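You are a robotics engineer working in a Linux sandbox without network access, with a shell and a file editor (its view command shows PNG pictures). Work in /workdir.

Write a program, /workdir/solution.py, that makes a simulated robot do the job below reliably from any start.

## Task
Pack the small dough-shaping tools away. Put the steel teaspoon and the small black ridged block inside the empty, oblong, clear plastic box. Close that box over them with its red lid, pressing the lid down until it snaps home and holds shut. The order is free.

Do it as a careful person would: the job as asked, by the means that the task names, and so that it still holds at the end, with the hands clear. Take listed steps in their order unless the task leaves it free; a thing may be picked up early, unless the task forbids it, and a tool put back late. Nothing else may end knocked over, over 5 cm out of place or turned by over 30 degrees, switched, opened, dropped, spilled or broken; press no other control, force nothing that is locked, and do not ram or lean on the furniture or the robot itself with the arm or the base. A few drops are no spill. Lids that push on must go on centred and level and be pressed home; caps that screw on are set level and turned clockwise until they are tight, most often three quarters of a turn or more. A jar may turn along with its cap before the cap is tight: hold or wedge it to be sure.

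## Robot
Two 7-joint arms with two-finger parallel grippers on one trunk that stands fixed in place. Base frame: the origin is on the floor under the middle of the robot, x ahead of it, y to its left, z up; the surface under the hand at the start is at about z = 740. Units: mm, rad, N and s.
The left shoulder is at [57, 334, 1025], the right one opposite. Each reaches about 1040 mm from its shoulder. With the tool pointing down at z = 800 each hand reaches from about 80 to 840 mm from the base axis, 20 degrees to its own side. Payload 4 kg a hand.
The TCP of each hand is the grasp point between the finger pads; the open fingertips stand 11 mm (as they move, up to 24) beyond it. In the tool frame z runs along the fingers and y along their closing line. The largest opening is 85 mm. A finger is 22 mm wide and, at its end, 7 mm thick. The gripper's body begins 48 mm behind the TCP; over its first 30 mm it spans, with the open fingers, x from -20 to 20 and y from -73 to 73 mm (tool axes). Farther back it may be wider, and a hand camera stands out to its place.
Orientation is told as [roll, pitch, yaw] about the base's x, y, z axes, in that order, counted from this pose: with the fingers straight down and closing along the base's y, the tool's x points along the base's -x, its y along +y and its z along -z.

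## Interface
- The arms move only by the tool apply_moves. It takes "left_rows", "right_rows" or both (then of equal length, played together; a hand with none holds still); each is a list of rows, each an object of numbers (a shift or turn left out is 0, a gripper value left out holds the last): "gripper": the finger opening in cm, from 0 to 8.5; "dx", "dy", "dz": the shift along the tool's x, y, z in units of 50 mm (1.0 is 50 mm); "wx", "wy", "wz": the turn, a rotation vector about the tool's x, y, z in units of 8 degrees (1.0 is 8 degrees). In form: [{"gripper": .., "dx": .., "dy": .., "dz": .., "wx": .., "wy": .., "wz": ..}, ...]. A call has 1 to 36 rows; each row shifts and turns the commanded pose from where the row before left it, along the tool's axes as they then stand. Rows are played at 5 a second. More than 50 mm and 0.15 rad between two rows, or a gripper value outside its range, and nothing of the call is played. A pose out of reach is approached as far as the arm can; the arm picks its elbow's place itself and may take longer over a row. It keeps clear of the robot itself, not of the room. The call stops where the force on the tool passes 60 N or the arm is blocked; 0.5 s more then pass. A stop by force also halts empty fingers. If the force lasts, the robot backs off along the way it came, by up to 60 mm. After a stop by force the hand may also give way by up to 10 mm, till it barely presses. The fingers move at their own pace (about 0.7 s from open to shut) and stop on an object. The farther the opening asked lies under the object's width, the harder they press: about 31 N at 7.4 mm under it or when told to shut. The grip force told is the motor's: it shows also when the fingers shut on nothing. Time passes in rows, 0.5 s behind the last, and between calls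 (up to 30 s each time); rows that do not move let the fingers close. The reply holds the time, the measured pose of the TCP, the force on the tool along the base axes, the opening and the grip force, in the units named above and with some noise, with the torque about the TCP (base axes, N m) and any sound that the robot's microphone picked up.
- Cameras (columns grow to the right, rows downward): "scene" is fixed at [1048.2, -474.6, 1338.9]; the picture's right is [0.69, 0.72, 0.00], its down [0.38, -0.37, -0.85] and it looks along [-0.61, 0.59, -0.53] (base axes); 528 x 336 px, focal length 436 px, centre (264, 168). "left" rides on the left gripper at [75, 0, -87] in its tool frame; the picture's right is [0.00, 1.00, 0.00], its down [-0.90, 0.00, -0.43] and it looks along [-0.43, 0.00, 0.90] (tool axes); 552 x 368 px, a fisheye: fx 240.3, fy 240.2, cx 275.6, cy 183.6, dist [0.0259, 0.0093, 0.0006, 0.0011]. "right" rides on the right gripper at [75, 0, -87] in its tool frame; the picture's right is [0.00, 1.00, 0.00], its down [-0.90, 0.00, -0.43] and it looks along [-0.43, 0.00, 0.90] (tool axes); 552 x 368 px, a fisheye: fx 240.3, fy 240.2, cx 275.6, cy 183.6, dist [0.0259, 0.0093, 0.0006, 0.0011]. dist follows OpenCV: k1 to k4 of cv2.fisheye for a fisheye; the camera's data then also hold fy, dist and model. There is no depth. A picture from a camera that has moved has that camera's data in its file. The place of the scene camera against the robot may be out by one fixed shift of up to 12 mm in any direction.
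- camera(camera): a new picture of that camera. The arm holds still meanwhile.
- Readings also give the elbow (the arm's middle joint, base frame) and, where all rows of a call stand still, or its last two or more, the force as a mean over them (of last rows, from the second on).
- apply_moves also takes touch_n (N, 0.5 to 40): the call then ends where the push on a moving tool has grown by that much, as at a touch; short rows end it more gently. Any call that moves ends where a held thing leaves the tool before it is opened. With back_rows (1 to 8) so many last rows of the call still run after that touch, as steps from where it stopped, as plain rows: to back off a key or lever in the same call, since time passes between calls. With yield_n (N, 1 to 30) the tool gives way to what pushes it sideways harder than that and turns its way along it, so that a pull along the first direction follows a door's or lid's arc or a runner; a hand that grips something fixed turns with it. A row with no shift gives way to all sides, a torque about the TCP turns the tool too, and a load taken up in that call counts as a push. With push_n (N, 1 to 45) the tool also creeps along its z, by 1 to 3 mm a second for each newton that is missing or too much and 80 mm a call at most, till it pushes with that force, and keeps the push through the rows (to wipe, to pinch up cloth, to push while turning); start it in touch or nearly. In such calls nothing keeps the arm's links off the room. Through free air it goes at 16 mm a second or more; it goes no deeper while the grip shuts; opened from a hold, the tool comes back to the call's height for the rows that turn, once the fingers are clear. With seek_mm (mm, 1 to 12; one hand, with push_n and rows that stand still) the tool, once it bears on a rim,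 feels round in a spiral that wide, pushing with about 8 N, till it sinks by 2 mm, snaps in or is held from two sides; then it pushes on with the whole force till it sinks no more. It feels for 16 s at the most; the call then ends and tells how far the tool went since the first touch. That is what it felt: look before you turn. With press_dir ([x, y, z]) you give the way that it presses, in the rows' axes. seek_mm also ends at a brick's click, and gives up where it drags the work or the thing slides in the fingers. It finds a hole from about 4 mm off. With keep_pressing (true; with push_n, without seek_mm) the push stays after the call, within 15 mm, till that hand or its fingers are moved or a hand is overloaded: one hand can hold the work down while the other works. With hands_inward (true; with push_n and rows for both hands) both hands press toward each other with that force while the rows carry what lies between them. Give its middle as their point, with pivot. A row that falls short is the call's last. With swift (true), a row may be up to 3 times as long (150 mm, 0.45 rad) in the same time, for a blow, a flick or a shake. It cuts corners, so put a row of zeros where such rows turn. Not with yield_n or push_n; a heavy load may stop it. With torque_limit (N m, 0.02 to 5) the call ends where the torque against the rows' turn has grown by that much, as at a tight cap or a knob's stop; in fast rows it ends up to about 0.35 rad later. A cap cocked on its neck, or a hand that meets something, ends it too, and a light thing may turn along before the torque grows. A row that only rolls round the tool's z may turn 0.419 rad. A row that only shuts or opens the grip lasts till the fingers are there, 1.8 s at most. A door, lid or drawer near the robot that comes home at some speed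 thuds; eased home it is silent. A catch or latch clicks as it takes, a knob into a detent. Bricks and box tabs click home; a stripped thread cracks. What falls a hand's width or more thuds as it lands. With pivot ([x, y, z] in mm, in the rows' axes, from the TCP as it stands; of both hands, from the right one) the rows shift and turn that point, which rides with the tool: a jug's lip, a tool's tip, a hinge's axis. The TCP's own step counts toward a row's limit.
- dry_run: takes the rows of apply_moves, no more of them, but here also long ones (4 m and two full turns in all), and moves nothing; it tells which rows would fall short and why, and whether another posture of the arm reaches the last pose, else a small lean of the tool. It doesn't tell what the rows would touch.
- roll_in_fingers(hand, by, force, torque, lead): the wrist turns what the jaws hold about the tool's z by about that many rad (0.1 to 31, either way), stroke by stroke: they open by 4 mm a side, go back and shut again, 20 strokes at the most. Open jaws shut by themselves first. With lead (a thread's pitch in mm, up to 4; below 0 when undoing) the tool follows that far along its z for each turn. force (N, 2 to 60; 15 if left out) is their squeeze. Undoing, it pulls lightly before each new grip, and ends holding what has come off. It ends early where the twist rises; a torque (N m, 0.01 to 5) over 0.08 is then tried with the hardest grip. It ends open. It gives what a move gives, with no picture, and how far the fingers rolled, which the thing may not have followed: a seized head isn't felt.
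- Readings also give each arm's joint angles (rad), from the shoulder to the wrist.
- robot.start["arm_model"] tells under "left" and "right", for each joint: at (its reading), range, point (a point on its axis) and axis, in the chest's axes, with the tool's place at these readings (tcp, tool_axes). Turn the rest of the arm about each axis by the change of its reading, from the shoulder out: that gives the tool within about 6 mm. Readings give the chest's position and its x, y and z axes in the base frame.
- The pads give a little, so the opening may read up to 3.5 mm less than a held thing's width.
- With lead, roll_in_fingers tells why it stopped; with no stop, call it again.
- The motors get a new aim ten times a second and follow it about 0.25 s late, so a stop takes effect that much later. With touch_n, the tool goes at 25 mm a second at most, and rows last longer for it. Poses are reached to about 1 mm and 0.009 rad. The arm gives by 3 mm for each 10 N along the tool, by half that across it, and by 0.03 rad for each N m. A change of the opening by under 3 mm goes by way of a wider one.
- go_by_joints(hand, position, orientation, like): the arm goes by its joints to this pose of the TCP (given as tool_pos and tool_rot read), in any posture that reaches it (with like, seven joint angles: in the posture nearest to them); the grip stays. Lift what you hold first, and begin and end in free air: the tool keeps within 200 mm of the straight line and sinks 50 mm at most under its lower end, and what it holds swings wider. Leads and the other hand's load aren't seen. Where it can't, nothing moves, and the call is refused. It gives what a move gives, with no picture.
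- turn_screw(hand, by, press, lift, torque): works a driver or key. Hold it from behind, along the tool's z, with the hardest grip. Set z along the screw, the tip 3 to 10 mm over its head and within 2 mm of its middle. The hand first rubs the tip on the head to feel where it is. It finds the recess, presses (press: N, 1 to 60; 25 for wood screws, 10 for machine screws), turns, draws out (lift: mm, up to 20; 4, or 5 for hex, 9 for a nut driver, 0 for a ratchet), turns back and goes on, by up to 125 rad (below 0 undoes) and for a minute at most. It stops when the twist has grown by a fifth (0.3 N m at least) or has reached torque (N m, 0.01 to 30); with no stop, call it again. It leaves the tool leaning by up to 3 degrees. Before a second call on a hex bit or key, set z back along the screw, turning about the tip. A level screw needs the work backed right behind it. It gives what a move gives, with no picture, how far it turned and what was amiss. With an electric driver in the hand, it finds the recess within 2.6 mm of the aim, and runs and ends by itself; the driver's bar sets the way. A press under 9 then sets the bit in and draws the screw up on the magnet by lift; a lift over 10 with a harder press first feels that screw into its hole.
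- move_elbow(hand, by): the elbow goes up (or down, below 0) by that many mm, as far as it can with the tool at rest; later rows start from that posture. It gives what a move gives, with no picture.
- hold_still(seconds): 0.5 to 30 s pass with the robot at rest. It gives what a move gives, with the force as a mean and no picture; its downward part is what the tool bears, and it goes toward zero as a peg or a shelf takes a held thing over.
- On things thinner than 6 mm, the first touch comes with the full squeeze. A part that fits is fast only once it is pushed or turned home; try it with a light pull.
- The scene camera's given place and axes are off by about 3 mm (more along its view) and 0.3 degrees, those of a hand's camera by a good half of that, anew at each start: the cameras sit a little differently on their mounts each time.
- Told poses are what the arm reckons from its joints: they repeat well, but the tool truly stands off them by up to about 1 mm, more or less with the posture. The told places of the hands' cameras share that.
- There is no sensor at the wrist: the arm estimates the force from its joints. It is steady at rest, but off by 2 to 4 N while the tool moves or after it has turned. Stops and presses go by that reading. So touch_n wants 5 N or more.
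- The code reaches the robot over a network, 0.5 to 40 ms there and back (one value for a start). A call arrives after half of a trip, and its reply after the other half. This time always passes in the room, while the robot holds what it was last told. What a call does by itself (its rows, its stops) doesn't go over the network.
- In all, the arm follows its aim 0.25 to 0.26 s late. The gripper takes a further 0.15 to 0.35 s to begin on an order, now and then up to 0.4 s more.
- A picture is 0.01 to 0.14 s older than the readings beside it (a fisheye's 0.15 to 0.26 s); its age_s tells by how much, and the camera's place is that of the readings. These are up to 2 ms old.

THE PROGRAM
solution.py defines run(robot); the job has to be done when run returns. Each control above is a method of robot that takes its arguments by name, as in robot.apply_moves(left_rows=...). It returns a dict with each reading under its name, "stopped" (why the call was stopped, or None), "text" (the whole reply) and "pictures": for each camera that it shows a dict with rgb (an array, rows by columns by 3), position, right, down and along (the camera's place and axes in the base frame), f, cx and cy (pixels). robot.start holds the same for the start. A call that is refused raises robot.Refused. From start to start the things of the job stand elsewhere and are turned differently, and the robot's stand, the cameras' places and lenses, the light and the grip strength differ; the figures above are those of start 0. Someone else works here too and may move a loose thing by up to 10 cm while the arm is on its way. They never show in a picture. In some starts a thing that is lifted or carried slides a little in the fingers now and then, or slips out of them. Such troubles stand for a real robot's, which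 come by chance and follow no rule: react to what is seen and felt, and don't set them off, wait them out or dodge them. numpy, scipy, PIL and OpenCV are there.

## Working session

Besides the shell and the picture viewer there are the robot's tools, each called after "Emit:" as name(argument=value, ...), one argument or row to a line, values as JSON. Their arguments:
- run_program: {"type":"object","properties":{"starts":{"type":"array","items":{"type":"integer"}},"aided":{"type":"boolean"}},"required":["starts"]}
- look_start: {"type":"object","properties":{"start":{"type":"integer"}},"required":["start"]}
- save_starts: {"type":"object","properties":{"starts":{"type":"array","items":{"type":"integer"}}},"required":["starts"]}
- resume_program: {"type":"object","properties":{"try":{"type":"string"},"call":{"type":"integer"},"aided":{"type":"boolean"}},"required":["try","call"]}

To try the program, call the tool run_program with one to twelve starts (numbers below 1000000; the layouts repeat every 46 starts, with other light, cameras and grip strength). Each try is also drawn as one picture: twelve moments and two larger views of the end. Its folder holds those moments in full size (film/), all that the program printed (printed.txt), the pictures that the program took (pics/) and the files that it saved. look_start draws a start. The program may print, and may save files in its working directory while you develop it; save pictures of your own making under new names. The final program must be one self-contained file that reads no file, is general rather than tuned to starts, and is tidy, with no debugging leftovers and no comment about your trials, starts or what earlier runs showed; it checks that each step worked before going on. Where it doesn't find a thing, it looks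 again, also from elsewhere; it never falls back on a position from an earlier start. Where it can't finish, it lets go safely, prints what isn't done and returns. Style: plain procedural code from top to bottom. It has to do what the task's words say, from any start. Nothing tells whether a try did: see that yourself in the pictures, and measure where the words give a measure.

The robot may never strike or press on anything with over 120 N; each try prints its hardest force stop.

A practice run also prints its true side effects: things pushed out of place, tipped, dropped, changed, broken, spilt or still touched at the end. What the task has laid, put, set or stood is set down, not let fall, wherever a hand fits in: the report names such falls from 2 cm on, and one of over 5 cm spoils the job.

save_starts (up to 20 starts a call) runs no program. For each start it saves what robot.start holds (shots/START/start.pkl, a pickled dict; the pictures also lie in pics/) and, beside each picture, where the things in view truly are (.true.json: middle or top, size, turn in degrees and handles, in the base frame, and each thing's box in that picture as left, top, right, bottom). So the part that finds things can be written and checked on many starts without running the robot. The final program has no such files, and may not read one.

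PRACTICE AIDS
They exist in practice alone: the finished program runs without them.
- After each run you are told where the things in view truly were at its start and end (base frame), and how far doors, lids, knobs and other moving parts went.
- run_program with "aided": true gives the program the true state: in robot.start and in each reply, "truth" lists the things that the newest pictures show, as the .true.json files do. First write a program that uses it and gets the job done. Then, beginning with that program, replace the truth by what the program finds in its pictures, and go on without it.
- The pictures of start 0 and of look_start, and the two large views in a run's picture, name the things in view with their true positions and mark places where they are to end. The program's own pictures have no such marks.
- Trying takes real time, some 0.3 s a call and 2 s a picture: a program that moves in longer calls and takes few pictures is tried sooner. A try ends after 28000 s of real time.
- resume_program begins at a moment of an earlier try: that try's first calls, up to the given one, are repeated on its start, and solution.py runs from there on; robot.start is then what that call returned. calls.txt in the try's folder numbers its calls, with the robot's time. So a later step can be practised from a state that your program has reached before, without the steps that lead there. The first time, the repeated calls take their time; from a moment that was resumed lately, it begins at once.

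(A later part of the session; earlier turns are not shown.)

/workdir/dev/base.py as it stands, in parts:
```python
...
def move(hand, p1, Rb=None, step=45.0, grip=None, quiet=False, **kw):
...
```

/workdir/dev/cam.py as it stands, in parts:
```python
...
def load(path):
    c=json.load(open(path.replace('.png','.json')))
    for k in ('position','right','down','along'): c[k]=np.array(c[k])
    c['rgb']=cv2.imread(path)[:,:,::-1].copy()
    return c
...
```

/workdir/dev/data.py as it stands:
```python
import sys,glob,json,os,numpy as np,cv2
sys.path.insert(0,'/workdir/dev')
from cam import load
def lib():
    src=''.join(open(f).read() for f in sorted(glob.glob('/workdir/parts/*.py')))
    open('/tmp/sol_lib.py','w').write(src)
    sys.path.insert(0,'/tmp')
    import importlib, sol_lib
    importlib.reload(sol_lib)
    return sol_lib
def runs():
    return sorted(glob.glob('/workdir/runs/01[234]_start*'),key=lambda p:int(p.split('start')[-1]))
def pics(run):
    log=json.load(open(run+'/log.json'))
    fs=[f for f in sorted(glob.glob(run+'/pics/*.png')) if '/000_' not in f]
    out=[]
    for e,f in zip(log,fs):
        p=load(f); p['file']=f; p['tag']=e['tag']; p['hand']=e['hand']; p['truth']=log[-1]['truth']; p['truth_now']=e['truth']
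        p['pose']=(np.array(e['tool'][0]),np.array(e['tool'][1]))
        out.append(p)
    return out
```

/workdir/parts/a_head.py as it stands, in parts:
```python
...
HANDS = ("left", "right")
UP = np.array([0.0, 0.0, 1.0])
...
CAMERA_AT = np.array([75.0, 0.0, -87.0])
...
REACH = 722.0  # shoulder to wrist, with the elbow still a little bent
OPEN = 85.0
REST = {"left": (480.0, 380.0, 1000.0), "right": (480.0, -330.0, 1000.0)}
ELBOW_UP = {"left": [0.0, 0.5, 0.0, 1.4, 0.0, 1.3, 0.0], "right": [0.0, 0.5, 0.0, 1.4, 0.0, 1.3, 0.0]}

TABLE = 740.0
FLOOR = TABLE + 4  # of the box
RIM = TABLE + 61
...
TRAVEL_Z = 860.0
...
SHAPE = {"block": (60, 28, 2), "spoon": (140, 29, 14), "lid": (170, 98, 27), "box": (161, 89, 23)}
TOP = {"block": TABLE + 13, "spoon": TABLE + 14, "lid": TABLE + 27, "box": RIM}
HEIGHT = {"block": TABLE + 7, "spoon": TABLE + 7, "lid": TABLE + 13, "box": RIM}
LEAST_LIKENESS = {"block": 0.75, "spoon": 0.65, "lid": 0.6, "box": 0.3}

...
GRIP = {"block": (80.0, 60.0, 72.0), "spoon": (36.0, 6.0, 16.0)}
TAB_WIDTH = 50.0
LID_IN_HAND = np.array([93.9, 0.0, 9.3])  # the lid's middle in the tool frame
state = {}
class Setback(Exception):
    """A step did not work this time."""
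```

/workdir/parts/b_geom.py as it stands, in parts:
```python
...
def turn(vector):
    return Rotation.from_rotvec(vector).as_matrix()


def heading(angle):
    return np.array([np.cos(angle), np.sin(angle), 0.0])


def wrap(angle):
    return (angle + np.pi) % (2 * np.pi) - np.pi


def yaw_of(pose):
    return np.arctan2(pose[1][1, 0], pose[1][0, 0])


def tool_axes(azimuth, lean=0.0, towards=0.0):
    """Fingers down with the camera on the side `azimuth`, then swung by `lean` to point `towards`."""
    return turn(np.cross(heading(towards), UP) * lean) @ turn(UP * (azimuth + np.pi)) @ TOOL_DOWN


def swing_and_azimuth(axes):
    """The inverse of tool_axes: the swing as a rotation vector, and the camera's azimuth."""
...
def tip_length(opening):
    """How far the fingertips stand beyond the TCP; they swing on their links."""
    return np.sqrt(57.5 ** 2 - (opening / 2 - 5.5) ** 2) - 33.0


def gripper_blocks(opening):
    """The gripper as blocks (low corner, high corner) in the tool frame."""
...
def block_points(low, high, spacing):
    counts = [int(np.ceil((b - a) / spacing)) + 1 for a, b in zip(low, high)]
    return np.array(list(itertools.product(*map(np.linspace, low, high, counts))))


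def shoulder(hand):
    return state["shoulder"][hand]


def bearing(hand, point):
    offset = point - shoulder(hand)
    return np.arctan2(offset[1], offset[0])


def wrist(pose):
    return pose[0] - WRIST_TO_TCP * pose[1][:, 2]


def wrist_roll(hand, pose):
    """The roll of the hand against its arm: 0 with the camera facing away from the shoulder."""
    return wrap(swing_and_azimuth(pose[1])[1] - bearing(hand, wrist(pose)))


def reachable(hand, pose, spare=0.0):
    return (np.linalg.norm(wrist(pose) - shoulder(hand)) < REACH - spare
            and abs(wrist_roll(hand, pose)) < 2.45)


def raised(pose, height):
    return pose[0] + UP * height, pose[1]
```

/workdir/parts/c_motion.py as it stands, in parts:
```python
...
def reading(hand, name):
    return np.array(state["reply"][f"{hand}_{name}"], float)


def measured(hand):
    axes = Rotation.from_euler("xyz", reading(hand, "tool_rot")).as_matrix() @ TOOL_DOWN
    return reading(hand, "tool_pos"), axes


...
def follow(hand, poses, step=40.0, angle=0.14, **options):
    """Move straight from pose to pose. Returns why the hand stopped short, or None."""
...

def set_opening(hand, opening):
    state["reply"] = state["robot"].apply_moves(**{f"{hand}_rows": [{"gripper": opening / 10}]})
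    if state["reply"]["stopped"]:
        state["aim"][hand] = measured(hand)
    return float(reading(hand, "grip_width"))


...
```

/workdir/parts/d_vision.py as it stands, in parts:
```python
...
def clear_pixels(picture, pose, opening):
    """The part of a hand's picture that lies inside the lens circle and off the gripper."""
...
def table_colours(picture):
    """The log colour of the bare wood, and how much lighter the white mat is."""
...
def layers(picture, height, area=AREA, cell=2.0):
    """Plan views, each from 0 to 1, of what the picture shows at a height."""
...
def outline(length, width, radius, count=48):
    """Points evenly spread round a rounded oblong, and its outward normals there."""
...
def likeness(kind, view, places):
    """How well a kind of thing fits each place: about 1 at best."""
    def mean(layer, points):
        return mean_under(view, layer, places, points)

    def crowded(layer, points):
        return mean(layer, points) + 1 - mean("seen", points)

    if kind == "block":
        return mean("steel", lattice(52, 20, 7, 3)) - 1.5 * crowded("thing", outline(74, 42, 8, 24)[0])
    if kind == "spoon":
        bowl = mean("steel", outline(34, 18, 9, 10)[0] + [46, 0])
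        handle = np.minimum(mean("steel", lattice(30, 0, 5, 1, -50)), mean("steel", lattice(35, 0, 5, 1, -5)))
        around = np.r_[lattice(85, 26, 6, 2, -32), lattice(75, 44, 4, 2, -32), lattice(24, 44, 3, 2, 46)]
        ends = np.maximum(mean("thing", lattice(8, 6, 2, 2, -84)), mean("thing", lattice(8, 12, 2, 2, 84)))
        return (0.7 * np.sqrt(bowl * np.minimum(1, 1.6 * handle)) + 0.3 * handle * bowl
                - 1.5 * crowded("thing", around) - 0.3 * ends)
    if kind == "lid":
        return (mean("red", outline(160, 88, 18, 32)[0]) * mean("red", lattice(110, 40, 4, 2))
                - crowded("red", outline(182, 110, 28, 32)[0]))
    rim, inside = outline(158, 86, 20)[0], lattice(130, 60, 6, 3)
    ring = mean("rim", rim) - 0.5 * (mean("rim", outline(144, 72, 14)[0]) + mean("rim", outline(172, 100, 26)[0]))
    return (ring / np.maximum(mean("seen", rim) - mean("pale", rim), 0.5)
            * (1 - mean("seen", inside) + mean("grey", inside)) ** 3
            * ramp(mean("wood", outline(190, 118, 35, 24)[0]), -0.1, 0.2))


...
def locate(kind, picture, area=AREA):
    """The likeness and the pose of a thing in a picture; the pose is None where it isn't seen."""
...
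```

```bash
cd /workdir && python - <<'E'
src=open('parts/a_head.py').read()
src=src.replace('''ELBOW_UP = {"left": [0.0, 0.5, 0.0, 1.4, 0.0, 1.3, 0.0], "right": [0.0, 0.5, 0.0, 1.4, 0.0, 1.3, 0.0]}''','''EASY_POSTURE = [0.0, 0.5, 0.0, 1.4, 0.0, 1.3, 0.0]''')
src=src.replace('''TAB_WIDTH = 50.0''','''PITCHES = (0.0, 0.17, -0.17, 0.35, -0.35)
TAB_WIDTH = 50.0''')
src=src.replace('"lid": 0.6, "box": 0.3}','"lid": 0.6, "box": 0.25}')
open('parts/a_head.py','w').write(src)
src=open('parts/b_geom.py').read()
src=src.replace('''def shoulder(hand):''','''@functools.lru_cache
def gripper_points(opening):
    return np.concatenate([block_points(low, high, 6.0) for low, high in gripper_blocks(opening)])


def shoulder(hand):''')
src=src.rstrip()+'''


def apart(one, other):
    """How far two places of an oblong thing differ, its turn counted in."""
    return np.linalg.norm((one[0] - other[0])[:2]) + 25 * abs(wrap(2 * (yaw_of(one) - yaw_of(other))))


'''
open('parts/b_geom.py','w').write(src)
src=open('parts/c_motion.py').read()
a=src.index('def set_opening(')
src=src[:a]+'''def move(hand, poses, step=40.0):
    """Move straight from pose to pose; a Setback if the hand doesn't get there."""
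    stopped = follow(hand, poses, step)
    if stopped or np.linalg.norm(measured(hand)[0] - poses[-1][0]) > 12:
        state["aim"][hand] = measured(hand)
        raise Setback(f"the {hand} hand stopped short: {stopped or 'out of reach'}")


def touch_down(hand, pose, above, below=0.0):
    """Go down to a pose, the last stretch by feel. Returns how far above it the hand met something, or None."""
    move(hand, [raised(pose, above)], step=20.0)
    if follow(hand, [raised(pose, -below)], step=4.0, touch_n=5):
        return measured(hand)[0][2] - pose[0][2]
    return None


def set_opening(hand, opening):
    if state["opening"][hand] != opening:
        state["reply"] = state["robot"].apply_moves(**{f"{hand}_rows": [{"gripper": opening / 10}]})
        state["opening"][hand] = None if state["reply"]["stopped"] else opening
        if state["reply"]["stopped"]:
            state["aim"][hand] = measured(hand)


def within_reach(hand, pose):
    """The pose, drawn level towards the shoulder as far as the arm needs."""
    offset = wrist(pose) - shoulder(hand)
    level = np.hypot(*offset[:2])
    excess = max(0.0, level - np.sqrt((REACH + 4) ** 2 - offset[2] ** 2))
    return pose[0] - excess * offset * [1, 1, 0] / level, pose[1]


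def rise(hand):
    move(hand, [raised(state["aim"][hand], 62)], step=15.0)


def go_over(hand, goal, height, step):
    """Go over the things to a pose, rolling the wrist the way round that its joint allows."""
    start = state["aim"][hand]
    joints = reading(hand, "joint angles")
    roll = (joints[6] + joints[4] * np.cos(joints[5])) * (1 if hand == "right" else -1)
    swing_a, azimuth_a = swing_and_azimuth(start[1])
    expected = bearing(hand, wrist(start)) + roll
    azimuth_a = expected + wrap(azimuth_a - expected)
    swing_b = swing_and_azimuth(goal[1])[0]
    azimuth_b = bearing(hand, wrist(goal)) + wrist_roll(hand, goal)
    a, b = (p + UP * max(0.0, height - p[2]) for p in (start[0], goal[0]))
    count = 1 + int(max(np.linalg.norm(b - a) / step,
                        np.hypot(azimuth_b - azimuth_a, np.linalg.norm(swing_b - swing_a)) / 0.13))
    way = [within_reach(hand, (a + (b - a) * s,
                               turn(swing_a + (swing_b - swing_a) * s)
                               @ tool_axes(azimuth_a + (azimuth_b - azimuth_a) * s)))
           for s in np.linspace(0, 1, count + 1)]
    move(hand, way + [goal], step=step + 5)


def rest(hand):
    """Draw a hand back, and out of the shoulder's reversed posture, which shortens its reach."""
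    pose = np.array(REST[hand]), tool_axes(0.0)
    go_over(hand, pose, TRAVEL_Z, 40.0)
    if reading(hand, "joint angles")[1] < 0:
        state["reply"] = state["robot"].go_by_joints(hand=hand, position=list(REST[hand]),
                                                     orientation=[0.0, 0.0, np.pi], like=EASY_POSTURE)
        state["aim"][hand] = measured(hand)
    state["busy"].discard(hand)


def travel(hand, goal, height=TRAVEL_Z, step=40.0):
    """Bring a hand to a pose, with the other one out of its way."""
    for other in state["busy"] - {hand}:
        rest(other)
    state["busy"].add(hand)
    go_over(hand, goal, height, step)


def view_pose(hand, target, distance, azimuth, sight):
    """The most upright pose from which the camera sees the target along `sight` (tool axes), or None."""
    towards = bearing(hand, target)
    sight = np.array(sight) / np.linalg.norm(sight)
    for lean in np.radians(np.arange(0, 61, 3)):
        axes = tool_axes(towards if azimuth is None else azimuth, lean, towards)
        position = target - axes @ (sight * distance + CAMERA_AT)
        back = -axes @ sight
        pose = position + back * max(0.0, 850 - position[2]) / max(back[2], 0.5), axes
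        if reachable(hand, pose) and pose[0][2] > 849:
            return pose
    return None


'''
open('parts/c_motion.py','w').write(src)
E
cat > parts/e_look.py <<'E'


# ---------------------------------------------------------------- looking

def look(hand):
    """A new picture from a hand. What it shows of the bare table goes into the chart."""
    state["reply"] = state["robot"].camera(camera=hand)
    picture = dict(state["reply"]["pictures"][hand])
    picture["position"] = np.array(picture["position"], float)
    picture["clear"] = clear_pixels(picture, measured(hand), float(reading(hand, "grip_width")))
    picture["wood"], picture["mat"] = table_colours(picture)
    view = layers(picture, TABLE)
    chart = state.setdefault("chart", dict(corner=view["corner"], cell=view["cell"], bare=0.0, wood=0.0, seen=0.0))
    chart["bare"] = np.maximum(chart["bare"], cv2.medianBlur(view["seen"] - view["thing"], 5))
    chart["wood"] = chart["wood"] + view["wood"] * (1 - view["olive"])
    chart["seen"] = chart["seen"] + view["seen"]
    return picture


def near_edge():
    """The x at which the table begins."""
    chart = state["chart"]
    share = chart["wood"][:, 100:-100].sum(1) / (chart["seen"][:, 100:-100].sum(1) + 50)
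    return chart["corner"][0] + chart["cell"] * np.argmax(share > 0.7 * share.max())


def survey(kinds):
    """Look over the whole table for these things, and again from elsewhere while one is missing."""
    best = {}
    for lanes, height in (({"right": -170, "left": 300}, 1000), ({"left": 450, "right": -20}, 940),
                          ({"right": -300, "left": 130}, 940)):
        for hand, y in lanes.items():
            for x, lean in ((600, 0.0), (720, 0.17), (820, 0.42)):
                travel(hand, within_reach(hand, (np.array([x, y, height], float), tool_axes(0.0, lean))))
                set_opening(hand, OPEN)
                picture = look(hand)
                for kind in kinds:
                    score, pose = locate(kind, picture)
                    if pose is not None:
                        score -= 0.0003 * np.linalg.norm((pose[0] - picture["position"])[:2])
                        best[kind] = max(best.get(kind, (-1, None)), (score, pose), key=lambda found: found[0])
        state["things"].update({kind: found[1] for kind, found in best.items()})
        if len(best) == len(kinds):
            return True
    raise Setback("can't find the " + " or the ".join(kind for kind in kinds if kind not in best))


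def spot(kind, picture):
    """The thing's pose in a picture, near where it was last seen; None if it isn't there."""
    before = state["things"][kind]
    x, y, _ = before[0]
    pose = locate(kind, picture, ((x - 220, x + 220), (y - 220, y + 220)))[1]
    if pose is not None and kind in ("block", "box") and pose[1][:, 0] @ before[1][:, 0] < 0:
        return pose[0], pose[1] @ turn(UP * np.pi)
    return pose


def look_closely(hand, kind, azimuth=None):
    """Note where a thing is now. True if a close view showed it about where it was thought to be."""
    before = state["things"][kind]
    sight = (-0.35, 0.0, 1.0) if kind in GRIP else (-0.2, 0.0, 1.0)
    for distance, side in ((210, azimuth), (300, None)):
        pose = view_pose(hand, before[0], distance, side, sight)
        if pose is not None:
            travel(hand, pose)
            set_opening(hand, OPEN)
            found = spot(kind, look(hand))
            if found is not None:
                state["things"][kind] = found
                return distance == 210 and apart(before, found) < 35
    survey([kind])
    return False


def measure(hand, kind):
    """Place the lid or the box finely: two opposite views cancel the camera's own offset."""
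    towards = bearing(hand, state["things"][kind][0])
    side = np.copysign(np.pi / 2, wrist_roll(hand, state["aim"][hand]))
    views = []
    for azimuth in (towards + side, towards - side):
        if not look_closely(hand, kind, azimuth):
            raise Setback(f"the {kind} is not where it was")
        views.append(state["things"][kind])
    (centre, axes), (other_centre, other_axes) = views
    spin = Rotation.from_matrix(axes.T @ other_axes).as_rotvec()
    if np.linalg.norm(centre - other_centre) > 12 or np.linalg.norm(spin) > 0.08:
        raise Setback(f"the two views of the {kind} disagree")
    state["things"][kind] = (centre + other_centre) / 2, axes @ turn(spin / 2)
E
cat > parts/f_plan.py <<'E'


# ---------------------------------------------------------------- planning

def footprint(kind, pose, margin=0.0):
    length, width, radius = SHAPE[kind]
    points = outline(length + 2 * margin, width + 2 * margin, radius + margin, 40)[0]
    return pose[0] + points @ turn(UP * yaw_of(pose))[:, :2].T


def gap(kind, pose, points):
    """How far points lie outside a thing's footprint (below 0: inside it)."""
    length, width, radius = SHAPE[kind]
    local = np.abs((points - pose[0]) @ turn(UP * yaw_of(pose))[:, :2]) - [length / 2 - radius, width / 2 - radius]
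    return np.linalg.norm(np.maximum(local, 0), axis=-1) + np.minimum(local.max(-1), 0) - radius


def collides(pose, opening, things, margin=3.0):
    """Would the gripper touch one of these things? It may reach into the box."""
    points = pose[0] + gripper_points(opening) @ pose[1].T
    for kind, place in things.items():
        low = points[points[:, 2] < place[0][2] + TOP[kind] - HEIGHT[kind] + margin]
        distance = gap(kind, place, low)
        if kind == "box":
            distance = np.maximum(distance, -distance - 4 - 0.14 * (RIM - low[:, 2]))
        if np.any(distance < margin):
            return True
    return False


def lid_is_on():
    return state["things"]["lid"][0][2] > RIM - 15


def others(kind):
    """The things that stand apart from this one."""
    together = {kind, "box"} if kind == "lid" and lid_is_on() else {kind}
    return {name: pose for name, pose in state["things"].items() if name not in together}


def distance_from(hand, pose):
    return np.hypot(*(pose[0] - shoulder(hand))[:2])


def nearest_hand(kind):
    return min(HANDS, key=lambda hand: distance_from(hand, state["things"][kind]))


def pinch_pose(kind, pose, pitch, flip, ground):
    """The fingers on the block's ends or across the spoon's handle, their tips just above the ground."""
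    azimuth = yaw_of(pose) + np.pi * flip + (np.pi / 2 if kind == "block" else 0.0)
    axes = tool_axes(azimuth, pitch, azimuth)
    tips = np.r_[pose[0][:2], ground + 1.5 + 11 * abs(np.sin(pitch))]
    return tips - tip_length(GRIP[kind][1]) * axes[:, 2], axes


def taking_pose(hand, kind, pitch, flip):
    pose = pinch_pose(kind, state["things"][kind], pitch, flip, TABLE)
    return pose if reachable(hand, pose) and not collides(pose, GRIP[kind][0], others(kind)) else None


def laying_pose(hand, kind, pitch, flip):
    """The most upright pose that lays the block on the box's floor or the spoon on the block, or None."""
    box = state["things"]["box"]
    if kind == "block":
        ground, leans, shifts = FLOOR, (0.0, 0.09, 0.17, 0.25), [(0, 0), (0, 8), (0, -8), (12, 0), (-12, 0)]
    else:
        ground, leans, shifts = FLOOR + 13, (0.0, 0.09, 0.17), [(0, 0), (0, 5), (0, -5)]
    position, axes = pinch_pose(kind, box, pitch, flip, ground)
    tips = position + tip_length(GRIP[kind][1]) * axes[:, 2]
    for lean, shift in itertools.product(leans, shifts):
        swing = turn(np.cross(heading(bearing(hand, box[0])), UP) * lean)
        pose = tips + swing @ (position - tips) + box[1][:, :2] @ shift + UP * 20 * lean, swing @ axes
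        if reachable(hand, raised(pose, RIM + 5 - ground)) and not collides(pose, GRIP[kind][2], {"box": box}):
            return pose
    return None


def packing_plan(kind):
    """The easiest (hand, pitch, flip on the table, flip in the box) to pack a thing, or None."""
    plans = []
    for hand, pitch, flip, box_flip in itertools.product(HANDS, PITCHES, (0, 1), (0, 1)):
        poses = taking_pose(hand, kind, pitch, flip), laying_pose(hand, kind, pitch, box_flip)
        if None not in poses:
            level = pinch_pose(kind, state["things"]["box"], pitch, box_flip, FLOOR)
            lean = Rotation.from_matrix(level[1].T @ poses[1][1]).magnitude()
            cost = abs(pitch) + 2 * lean + 0.05 * sum(abs(wrist_roll(hand, pose)) for pose in poses)
            plans.append((cost, hand, pitch, flip, box_flip))
    return min(plans)[1:] if plans else None


def tab_pose(lid, distance):
    """The hand square to the lid, at that distance from its middle on the tab's side."""
    return lid[0] + lid[1] @ [-distance, 0, 10], lid[1] @ np.diag([1.0, -1.0, -1.0])


def can_take_lid(hand, lid, spare=0.0):
    poses = [tab_pose(lid, 87), tab_pose(lid, 106)]
    return (all(reachable(hand, raised(pose, 20), spare) for pose in poses)
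            and not any(collides(pose, 60.0, others("lid"), 3 + spare) for pose in poses))


def hook_poses(direction):
    """The lid goes down nose up before the box, hooks its near end and swings level over it."""
    hook = LID_IN_HAND + [-82, 0, 8.5]
    stages = [(-22, 25, 22), (-22, -4, 22)] + [(2 + 4 * s, -4 - 2.5 * s, 22 * (1 - s)) for s in np.linspace(0, 1, 11)]
    poses = []
    for ahead, height, tilt in stages:
        axes = tool_axes(direction, np.radians(tilt), direction)
        poses.append((state["things"]["box"][0] + heading(direction) * (ahead - 81) + UP * height - axes @ hook, axes))
    return poses


def hook_direction(hand):
    """The way along the box in which this hand can put the lid on, or None."""
    box = state["things"]["box"]
    direction = yaw_of(box) + np.pi * (np.cos(yaw_of(box) - bearing(hand, box[0])) < 0)
    return direction if reachable(hand, hook_poses(direction)[-1]) else None


def hands_for(kind):
    """The hands that can bring a thing into or onto the box where it stands."""
    if kind == "lid":
        return [hand for hand in HANDS if hook_direction(hand) is not None]
    return [hand for hand in HANDS
            if any(laying_pose(hand, kind, pitch, flip) for pitch in PITCHES for flip in (0, 1))]


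def path_is_free(kind, shift):
    """Can a thing slide that far over bare table without touching another?"""
    edge = footprint(kind, state["things"][kind], 6.0)
    path = np.concatenate([edge + shift * s for s in np.linspace(0, 1, 2 + int(np.linalg.norm(shift) / 15))])
    for name, pose in others(kind).items():
        if gap(name, pose, path).min() < min(8.0, gap(name, pose, edge).min() - 0.5):
            return False
    for name, pose in state["things"].items():
        path = path[gap(name, pose, path) > 25]
    chart = state["chart"]
    return np.sum(ndimage.map_coordinates(chart["bare"], ((path[:, :2] - chart["corner"]) / chart["cell"]).T,
                                          order=1) < 0.3) <= 4


def pressing_plan(kind, shift):
    """The most upright (hand, pose, opening) to press on a thing and slide it that far, or None."""
    centre, axes = state["things"][kind]
    trailing = -shift / max(np.linalg.norm(shift), 1.0)
    point, opening, aheads = {
        "block": (centre + 6 * UP, 0.0, [0]),
        "spoon": (centre + 46 * axes[:, 0] - 4 * UP, 0.0, [0]),
        "lid": (centre + 5.5 * UP + 18 * trailing * lid_is_on(), 40.0 * shift.any(), [0]),
        "box": (np.r_[centre[:2], FLOOR], 8.0, [0, 12, 22, 35])}[kind]
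    steps = np.linspace(0, 1, 2 + int(np.linalg.norm(shift) / 25))
    for lean, hand, aside, ahead in itertools.product(np.radians(np.arange(0, 58, 4)), HANDS, (0, 0.4, -0.4), aheads):
        towards = bearing(hand, point) + aside
        tool = tool_axes(towards, lean, towards)
        position = point + ahead * heading(towards) - tool @ [-11 * min(1, 10 * lean), 0, tip_length(opening)]
        if (all(reachable(hand, (position + shift * s + UP * 30, tool)) for s in (0, 1))
                and not (kind == "box" and collides((position, tool), opening, {"box": (centre, axes)}, 2.0))
                and not any(collides((position + shift * s, tool), opening, others(kind)) for s in steps)):
            return hand, (position, tool), opening
    return None


def shift_to_where(kind, suits):
    """The shortest slide to a place that suits; if none is free, one that leads nearer to such a place."""
    centre, axes = state["things"][kind]
    nearest = near_edge() + 20 + centre[0] - footprint(kind, (centre, axes))[:, 0].min()
    shifts = [np.array([x, y, centre[2]]) - centre for x in np.arange(nearest, 900, 20) for y in range(-300, 481, 20)]
    shifts = sorted((shift for shift in shifts if np.linalg.norm(shift) > 15), key=np.linalg.norm)
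    goals = list(itertools.islice((shift for shift in shifts if suits((centre + shift, axes))), 150))
    detours = sorted((shift for shift in shifts if goals and np.linalg.norm(shift) > 60),
                     key=lambda shift: np.linalg.norm(shift - goals[0]))
    for shift in goals + detours:
        if path_is_free(kind, shift) and pressing_plan(kind, shift):
            return shift
    raise Setback(f"the {kind} can't be drawn nearer")
E
cat > parts/g_task.py <<'E'


# ---------------------------------------------------------------- the job

def touch(kind, shift):
    """Set the fingertips on a thing. Returns the hand, and its pose there."""
    plan = pressing_plan(kind, shift)
    if plan is None:
        raise Setback(f"no hand gets at the {kind}")
    hand, pose, opening = plan
    travel(hand, within_reach(hand, raised(pose, max(40.0, 845 - pose[0][2]))))
    set_opening(hand, opening)
    height = touch_down(hand, pose, 20, 10)
    if height is None:
        raise Setback(f"the fingertips missed the {kind}")
    return hand, pose, height


def slide(kind, shift):
    """Press on a thing with the fingertips and slide it over the table. Returns how far it went."""
    before = state["things"][kind]
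    hand, pose, height = touch(kind, shift)
    pressed = raised(pose, height - 4)
    move(hand, [pressed], step=4.0)
    move(hand, [(pressed[0] + shift, pressed[1])], step=8.0)
    state["things"][kind] = before[0] + shift, before[1]
    rise(hand)
    look_closely(hand, kind)
    return (state["things"][kind][0] - before[0]) * [1, 1, 0]


def draw_nearer(kind, suits):
    """Slide a thing to a place that suits. Returns how far it went."""
    if not look_closely(nearest_hand(kind), kind):
        return np.zeros(3)
    return slide(kind, shift_to_where(kind, suits))


def box_is_in_reach():
    """If the hands can't bring all that is left to the box, it is drawn nearer instead."""
    def suits(box):
        return (min(distance_from(hand, box) for hand in HANDS) < 700
                and all(gap("box", box, footprint(name, pose)).min() > 30 for name, pose in others("box").items()))

    if all(hands_for(kind) for kind in others("box")):
        return True
    state["box shift"] += draw_nearer("box", suits)
    return False


def grip(hand, kind, pose):
    set_opening(hand, 0.0)
    state["held"] = hand, kind, pose
    check_hold()


def check_hold():
    hand, kind, _ = state["held"]
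    width = float(reading(hand, "grip_width"))
    low, high = {"block": (54, 64), "spoon": (1.5, 12), "lid": (46, 53)}[kind]
    if not low < width < high:
        raise Setback(f"the {kind} is not in the grip, which reads {width:.1f} mm")


def let_go():
    """Set down what a hand holds where it came from, and raise the hands."""
    if state["held"]:
        hand, kind, pose = state["held"]
        state["held"] = None
        if reading(hand, "grip_width") > 1.5 and np.linalg.norm(state["aim"][hand][0] - pose[0]) > 5:
            rise(hand)
            travel(hand, within_reach(hand, raised(pose, 70)), step=25.0)
            touch_down(hand, pose, 30)
        set_opening(hand, min(OPEN, float(reading(hand, "grip_width")) + 10))
    for hand in HANDS:
        if state["aim"][hand][0][2] < 835:
            rise(hand)


def hover_over_box(hand, kind, pitch, flip):
    """Carry a thing over the box and look at the box from there. Returns the pose that lays it in."""
    for _ in range(4):
        pose = laying_pose(hand, kind, pitch, flip)
        if pose is None:
            raise Setback("the box is out of reach")
        travel(hand, within_reach(hand, (np.r_[pose[0][:2], 850.0], pose[1])), height=845.0, step=25.0)
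        check_hold()
        before, found = state["things"]["box"], spot("box", look(hand))
        if found is None:
            move(hand, [within_reach(hand, raised(state["aim"][hand], 110))], step=25.0)
            found = spot("box", look(hand))
            if found is None:
                raise Setback("the box is not where it was")
        state["things"]["box"] = found
        pose = laying_pose(hand, kind, pitch, flip)
        if pose is not None and apart(before, found) < 20:
            return pose
    raise Setback("the box's place stays unsure")


def pack(kind):
    """One round at getting the block or the spoon into the box; True once it lies there."""
    if not box_is_in_reach():
        return False
    plan = packing_plan(kind)
    if plan is None:
        hands = hands_for(kind)
        draw_nearer(kind, lambda pose: min(distance_from(hand, pose) for hand in hands) < 690 and all(
            gap(name, place, pose[0]) > 95 for name, place in others(kind).items()))
        return False
    hand, pitch, flip, box_flip = plan
    steady = look_closely(hand, kind, swing_and_azimuth(taking_pose(hand, kind, pitch, flip)[1])[1])
    pose = taking_pose(hand, kind, pitch, flip)
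    if not steady or pose is None:
        return False
    wide, _, loose = GRIP[kind]
    travel(hand, within_reach(hand, raised(pose, 80)), height=845.0)
    set_opening(hand, wide)
    if (touch_down(hand, pose, 22) or 0) > 3:
        raise Setback(f"the fingers landed on the {kind}")
    grip(hand, kind, pose)
    rise(hand)
    pose = hover_over_box(hand, kind, pitch, box_flip)
    height = touch_down(hand, pose, 62 if kind == "block" else 50, 4)
    check_hold()
    if (height or 0) > 18:
        raise Setback(f"the {kind} did not go down into the box")
    set_opening(hand, loose)
    state["held"] = None
    rise(hand)
    del state["things"][kind]
    look_closely(hand, "box")
    return True


def take_lid(hand):
    """Square the lid by a push on its tab, then pinch the tab's side edges."""
    lid = state["things"]["lid"]
    travel(hand, within_reach(hand, raised(tab_pose(lid, 106), 80)), height=850.0)
    set_opening(hand, 40.0)
    if touch_down(hand, tab_pose(lid, 106), 25) is not None:
        raise Setback("the fingers met something beside the lid")
    move(hand, [tab_pose(lid, 91), tab_pose(lid, 93)], step=2.5)
    set_opening(hand, 60.0)
    move(hand, [tab_pose(lid, 87.5)], step=2.0)
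    grip(hand, "lid", tab_pose(lid, 87.5))
    move(hand, [raised(tab_pose(lid, 87.5), 20)], step=5.0)


def lay_lid():
    """Take the lid from the table and hook it onto the box."""
    things = state["things"]
    if not box_is_in_reach():
        return
    hands = hands_for("lid")
    able = [hand for hand in hands if can_take_lid(hand, things["lid"])]
    if not able:
        draw_nearer("lid", lambda lid: any(can_take_lid(hand, lid, 12) for hand in hands))
        return
    hand = able[-1]
    measure(hand, "box")
    measure(hand, "lid")
    direction = hook_direction(hand)
    if direction is None or not can_take_lid(hand, things["lid"]):
        return
    take_lid(hand)
    poses = hook_poses(direction)
    aside = heading(direction + np.pi / 2) * 150
    views = [within_reach(hand, (np.r_[(poses[-1][0] + side)[:2], 865.0], poses[-1][1])) for side in (aside, -aside)]
    travel(hand, max(views, key=lambda view: abs((view[0] - poses[-1][0]) @ aside) - 15 * np.linalg.norm(
        view[0] - things["lid"][0])), height=865.0, step=25.0)
    check_hold()
    spot("box", look(hand))
    travel(hand, raised(poses[0], 25), height=865.0, step=25.0)
    move(hand, poses[:1], step=15.0)
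    move(hand, poses[1:2], step=8.0)
    move(hand, poses[2:], step=3.0)
    check_hold()
    set_opening(hand, 60.0)
    state["held"] = None
    move(hand, [(poses[-1][0] - 12 * heading(direction), poses[-1][1])], step=4.0)
    rise(hand)
    things["lid"] = things["box"][0] + 7 * heading(direction), turn(UP * direction)


def shut_box():
    """One round at shutting the box; True once the lid has snapped home."""
    if not lid_is_on():
        lay_lid()
        return False
    if not look_closely(nearest_hand("lid"), "lid") or not lid_is_on():
        return False
    hand, pose, height = touch("lid", np.zeros(3))
    for depth in (8, 14, 20, 26):
        follow(hand, [raised(pose, height - depth)], step=3.0)
        if "snap" in state["reply"]["text"]:
            rise(hand)
            return True
    rise(hand)
    raise Setback("the lid did not snap")


def return_box():
    """One round at sliding the shut box back to where it stood; True once it is there."""
    distance = np.linalg.norm(state["box shift"])
    if distance < 25:
        return True
    if look_closely(nearest_hand("lid"), "lid"):
        state["box shift"] += slide("lid", -state["box shift"] * (1 - 10 / distance))
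    return False


def run(robot):
    chest = np.array(robot.start["chest position"])
    state.update({"robot": robot, "reply": robot.start, "things": {}, "held": None, "box shift": np.zeros(3),
                  "busy": set(HANDS), "opening": dict.fromkeys(HANDS, OPEN),
                  "shoulder": {hand: chest + robot.start["arm_model"][hand]["point"][1] for hand in HANDS}})
    state["aim"] = {hand: measured(hand) for hand in HANDS}
    steps = [("finding the things", lambda: survey(["box", "lid", "spoon", "block"])),
             ("putting the block in the box", lambda: pack("block")),
             ("putting the spoon in the box", lambda: pack("spoon")),
             ("shutting the box", shut_box),
             ("sliding the box back", return_box)]
    for name, step in steps:
        for _ in range(8):
            try:
                if step():
                    break
            except Setback as setback:
                print(f"While {name}: {setback}")
                let_go()
        else:
            print("Not done:", name)
            break
    for hand in list(state["busy"]):
        rest(hand)
E
python - <<'E'
src=open('/workdir/parts/d_vision.py').read()
a=src.index('    if kind == "lid":\n        # The lid')
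src=src[:a]+'''    if kind == "lid":
        # The lid's x runs from the tab to the far end; on the table the tab props its own end up.
        lying = height < RIM or "lid" not in state["things"]
        if pose[1][:, 0] @ (UP if lying else -state["things"]["lid"][1][:, 0]) > 0:
            pose = pose[0], pose[1] @ turn(UP * np.pi)
        pose = np.r_[pose[0][:2], height], turn(UP * yaw_of(pose)) @ turn([0, 0.055 * (height < RIM), 0])
    return score, pose
'''
open('/workdir/parts/d_vision.py','w').write(src)
E
cat > dev/debug_tail.py <<'E'


# ================================================================ DEBUG WRAPPER
import json, time, pickle
np.set_printoptions(precision=1, suppress=True, linewidth=200)
_N = {'block': 'small ridged block', 'spoon': 'teaspoon', 'lid': 'lid', 'box': 'food box'}
_T = {}; _LOG = []
def _truth(r):
    for t in r.get('truth') or []:
        if 'centre' in t: _T[t['name']] = t
def _err(kind, pose):
    t = _T.get(_N[kind])
    if pose is None or t is None: return f"{kind} None (true {t and t['centre']})"
    m = 360 if kind in ('spoon', 'lid') else 180
    return f"{kind} at {pose[0]} yaw {np.degrees(yaw_of(pose)):.0f} err {(pose[0]-t['centre'])[:2]} {(np.degrees(yaw_of(pose))-t['yaw']+m/2)%m-m/2:.1f} truez {t['centre'][2]} tilt {t['tilt']}"
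class _R:
    def __init__(s, r): s.r = r; s.start = r.start; s.Refused = r.Refused; s.n = 0; _truth(r.start)
    def __getattr__(s, name):
        f = getattr(s.r, name)
        def g(**kw):
            s.n += 1
            r = f(**kw); _truth(r)
            heard = [l for l in r['text'].split('\n') if 'heard' in l or 'sound' in l]
            h = 'left' if 'left_rows' in kw else 'right'
            if r['stopped'] or heard: print(f"      #{s.n} t={r.get('clock')} {h} stop={str(r['stopped'])[:110]} {heard} F={r[h+'_contact_force']} w={r[h+'_grip_width']}")
            if name == 'camera':
                h = kw['camera']
                _LOG.append(dict(n=s.n, hand=h, truth=dict(_T), pos=r.get(h+'_tool_pos'), rot=r.get(h+'_tool_rot'), width=r.get(h+'_grip_width'), held=state['held'] and state['held'][1], things={k: [v[0].tolist(), v[1].tolist()] for k, v in state['things'].items()}))
                json.dump(_LOG, open('log.json', 'w'))
            return r
        return g
def _wrap(name, after):
    f = globals()[name]
    def g(*a, **k):
        r = f(*a, **k); after(r, *a, **k); return r
    globals()[name] = g
def _p(*a): print(f"  #{state['robot'].n}", *a)
_wrap('survey', lambda r, kinds: [_p('survey', _err(k, state['things'][k])) for k in kinds] + [_p('edge', near_edge())])
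_wrap('spot', lambda r, kind, p: _p('spot', _err(kind, r)))
_wrap('measure', lambda r, hand, kind: _p('MEASURE', hand, _err(kind, state['things'][kind])))
_wrap('packing_plan', lambda r, kind: _p('plan', kind, r))
_wrap('shift_to_where', lambda r, kind, s: _p('shift', kind, r))
_wrap('slide', lambda r, kind, s: _p('slid', kind, s, '->', r))
_wrap('touch', lambda r, kind, s: _p('touch', kind, r[0], 'lean %.0f' % np.degrees(np.arccos(-r[1][1][2, 2])), 'height %.1f' % r[2]))
_wrap('touch_down', lambda r, hand, *a: _p('touch_down', r, 'z %.1f' % measured(hand)[0][2], 'w', reading(hand, 'grip_width')))
_wrap('grip', lambda r, hand, kind, p: _p('grip', hand, kind, reading(hand, 'grip_width')))
_run = run
def run(robot):
    t0 = time.process_time()
    _run(_R(robot))
    print('END clock', state['reply'].get('clock'), 'calls', state['robot'].n, 'cpu %.0f' % (time.process_time() - t0))
E
cat > build.sh <<'E'
#!/bin/bash
cd /workdir; cat parts/*.py > solution.py
[ "$1" = debug ] && cat dev/debug_tail.py >> solution.py
python -c "import ast;ast.parse(open('/workdir/solution.py').read())" && wc -l solution.py
E
chmod +x build.sh; ./build.sh debug
cat > dev/t_plan.py <<'E'
import sys,time,pickle; sys.path.insert(0,'/workdir/dev')
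from data import *
L=lib()
np.set_printoptions(precision=0,suppress=True)
N={'block':'small ridged block','spoon':'teaspoon','lid':'lid','box':'food box'}
LID={int(r.split('start')[-1]):json.load(open(r+'/log.json'))[-1]['truth']['lid'] for r in runs()}
for s in range(30):
    T={}
    for c in ['scene','left','right']:
        for t in json.load(open(f'/workdir/shots/{s}/pics/000_{c}.true.json'))['things']:
            if 'centre' in t: T[t['name']]=t
    T.setdefault('lid',LID.get(s,dict(centre=[780,-220,753],yaw=-90)))
    th={k:(np.r_[T[n]['centre'][:2],L.HEIGHT[k]],L.turn(L.UP*np.radians(T[n]['yaw']))@L.turn([0,0.055*(k=='lid'),0])) for k,n in N.items()}
    L.state.update(things=th,shoulder={'left':np.array([60,335,1025.]),'right':np.array([60,-335,1025.])},chart=dict(corner=np.array([420,-480.]),cell=2.0,bare=np.ones((350,600))))
    edge=th['lid'][0][0]-200
    L.near_edge=lambda: edge
    out=[]
    def draw(kind,suits):
        sh=L.shift_to_where(kind,suits); p=L.pressing_plan(kind,sh)
        out.append(f"<{kind} {sh[:2]} {p[0][0]} lean{np.degrees(np.arccos(-p[1][1][2,2])):.0f}>")
        th[kind]=th[kind][0]+sh,th[kind][1]; return sh
    L.draw_nearer=draw; L.state['box shift']=np.zeros(3)
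    t0=time.time()
    try:
        for kind in ('block','spoon'):
            for _ in range(6):
                if not L.box_is_in_reach(): continue
                p=L.packing_plan(kind)
                if p:
                    lp=L.laying_pose(p[0],kind,p[1],p[3]); lv=L.pinch_pose(kind,th['box'],p[1],p[3],744)
                    out.append(f"{kind}:{p[0][0]} p{p[1]} l{L.Rotation.from_matrix(lv[1].T@lp[1]).magnitude():.2f}"); del th[kind]; break
                hands=L.hands_for(kind)
                draw(kind, lambda pose: min(L.distance_from(hand, pose) for hand in hands) < 690 and all(L.gap(name, place, pose[0]) > 95 for name, place in L.others(kind).items()))
            else: out.append('FAIL')
        for _ in range(4):
            hands=L.hands_for('lid'); able=[h for h in hands if L.can_take_lid(h,th['lid'])]
            if able: out.append('lid:'+able[-1][0]); break
            draw('lid',lambda lid: any(L.can_take_lid(hand, lid, 12) for hand in hands))
    except L.Setback as e: out.append('SETBACK '+str(e))
    print(s,' '.join(out),'%.1fs'%(time.time()-t0))
E
python dev/t_plan.py
```

```text
1016 solution.py
0 block:l p0.0 l0.00 spoon:l p-0.17 l0.17 lid:r 0.3s
1 block:l p0.0 l0.00 <spoon [ -24. -249.] l lean4> <spoon [20. 60.] l lean4> <spoon [-20. -60.] l lean4> <spoon [20. 60.] l lean4> <spoon [-20. -60.] l lean4> <spoon [20. 60.] l lean4> FAIL lid:r 2.5s
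2 block:r p0.35 l0.00 <spoon [-77.  -5.] l lean8> spoon:l p-0.17 l0.09 lid:r 0.7s
3 SETBACK the box can't be drawn nearer 51.2s
4 <box [-11.  13.] l leannan> <box [-20.   0.] l lean0> <box [-20.   0.] l lean0> <box [-20.   0.] l lean0> <box [  0. -20.] l leannan> <box [  0. -20.] l lean0> FAIL <box [  0. -20.] l lean0> <box [  0. -20.] l lean0> <box [  0. -20.] l leannan> <box [  0. -20.] l lean0> <spoon [  18. -565.] l lean28> spoon:r p0.17 l0.09 <lid [-31. -10.] r lean4> lid:r 2.1s
5 <box [-31.   0.] l lean4> block:l p0.0 l0.00 spoon:l p0.17 l0.09 <lid [-51.   0.] r lean4> lid:r 0.4s
6 <box [-20.   1.] r lean0> <block [-192.   -2.] l lean32> block:l p0.0 l0.00 spoon:l p-0.17 l0.17 lid:r 0.5s
7 block:l p0.17 l0.00 spoon:l p-0.17 l0.17 lid:r 0.2s
8 block:l p0.0 l0.00 <spoon [-60.  91.] l lean0> <spoon [-20.   0.] l lean0> <spoon [ 0. 20.] l lean0> <spoon [  0. -20.] l lean0> <spoon [ 0. 20.] l lean0> <spoon [  0. -20.] l lean0> FAIL <lid [-71.  60.] r lean0> lid:l 0.8s
9 SETBACK the box can't be drawn nearer 7.6s
10 SETBACK the box can't be drawn nearer 13.8s
11 <box [-37.   6.] r lean4> <box [-20.   0.] r leannan> <box [20.  0.] r lean0> <box [-20.   0.] r leannan> <box [20.  0.] r lean0> <box [-20.   0.] r leannan> FAIL <box [20.  0.] r lean0> <box [-20.   0.] r leannan> <box [20.  0.] r lean0> <box [-20.   0.] r leannan> <box [20.  0.] r lean0> <box [-20.   0.] r leannan> FAIL <lid [-31. -10.] r lean4> lid:r 2.0s
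12 <box [-9. 13.] r lean0> <box [  0. -20.] r lean0> <box [  0. -20.] r lean0> <box [  0. -20.] r lean0> <box [  0. -20.] r leannan> <box [  0. -20.] r lean0> FAIL <box [  0. -20.] r lean0> <box [  0. -20.] r lean0> <box [ 0. 20.] r lean0> <box [  0. -20.] r lean0> <box [ 0. 20.] r lean0> <box [  0. -20.] r lean0> FAIL <lid [-31.  60.] r lean4> <lid [-40.  60.] r lean0> <lid [-40.   0.] r lean0> lid:r 2.2s
13 <box [-70.  -7.] l lean12> <block [-284.   96.] l lean56> block:l p0.0 l0.00 SETBACK the spoon can't be drawn nearer 0.7s
14 <box [-3. 16.] l lean0> <box [-20.   0.] l lean0> <box [20.  0.] l lean0> <box [-20.   0.] l lean0> <box [20.  0.] l lean0> <box [-20.   0.] l lean0> FAIL <box [20.  0.] l lean0> <box [-20.   0.] l lean0> <box [20.  0.] l lean0> <box [-20.   0.] l lean0> <box [20.  0.] l lean0> <box [-20.   0.] l lean0> FAIL lid:r 2.2s
15 <block [-176.  -61.] l lean28> block:l p0.0 l0.00 <spoon [ -2. -79.] l leannan> spoon:l p-0.17 l0.17 <lid [-131.  100.] r lean4> lid:l 0.4s
16 <box [  2. -17.] l lean0> <box [-20.   0.] l lean0> <box [-20.   0.] l lean0> <box [-20.   0.] l leannan> <box [-20.   0.] l lean0> <box [  0. -20.] l leannan> FAIL <box [  0. -20.] l leannan> <box [  0. -20.] l leannan> <box [  0. -20.] l lean0> <box [  0. -20.] l leannan> <spoon [-39.   5.] l lean4> spoon:l p-0.17 l0.09 lid:r 1.7s
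17 <box [-57.  14.] l lean12> <block [-160.  133.] l lean24> block:l p0.0 l0.00 spoon:l p-0.17 l0.09 <lid [-131.  100.] r lean4> lid:l 0.5s
18 block:r p0.0 l0.00 SETBACK the spoon can't be drawn nearer 0.2s
19 <block [-233.  152.] l lean48> block:l p0.0 l0.00 spoon:l p-0.17 l0.17 lid:r 0.3s
20 <box [-21.   6.] l leannan> block:l p0.0 l0.00 spoon:l p0.17 l0.09 lid:r 0.3s
21 <box [ 30. -10.] l lean0> <box [-20.   0.] l leannan> block:l p0.17 l0.00 spoon:l p-0.17 l0.09 lid:r 0.6s
22 <box [-2. 16.] l lean0> <box [20.  0.] l lean0> <box [-20.   0.] l lean0> <box [20.  0.] l lean0> <box [-20.   0.] l lean0> <box [20.  0.] l lean0> FAIL <box [-20.   0.] l lean0> <box [20.  0.] l lean0> <box [-20.   0.] l lean0> <box [20.  0.] l lean0> <box [-20.   0.] l lean0> <box [20.  0.] l lean0> FAIL <lid [-71.  70.] r lean0> lid:l 2.1s
23 block:l p0.0 l0.00 <spoon [-161.  109.] l lean28> spoon:l p0.0 l0.09 <lid [-71.  70.] r lean0> lid:l 0.7s
24 <box [-16. -95.] l lean8> <box [-80. -40.] l lean8> <block [-7. 35.] l lean0> block:l p0.0 l0.00 spoon:l p0.0 l0.09 <lid [-11. -40.] r lean0> lid:r 0.9s
25 SETBACK the box can't be drawn nearer 19.1s
26 <box [-48.  23.] l lean8> <box [-20.   0.] l lean0> <box [-20.   0.] l lean0> <box [  0. -20.] l leannan> <box [-20.   0.] l lean0> <box [  0. -20.] l lean0> FAIL <box [  0. -20.] l lean0> <box [  0. -20.] l lean0> <box [  0. -20.] l lean0> <box [  0. -20.] l leannan> <box [  0. -20.] l lean0> SETBACK the spoon can't be drawn nearer 1.1s
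27 <box [-26.  14.] r lean0> <block [-117.   19.] l lean20> block:l p0.17 l0.00 SETBACK the spoon can't be drawn nearer 0.3s
28 block:l p0.35 l0.00 spoon:l p-0.17 l0.17 <lid [-131.  150.] r lean4> lid:l 0.2s
29 SETBACK the box can't be drawn nearer 10.3s/workdir/dev/t_plan.py:20: RuntimeWarning: invalid value encountered in arccos
  out.append(f"<{kind} {sh[:2]} {p[0][0]} lean{np.degrees(np.arccos(-p[1][1][2,2])):.0f}>")
```

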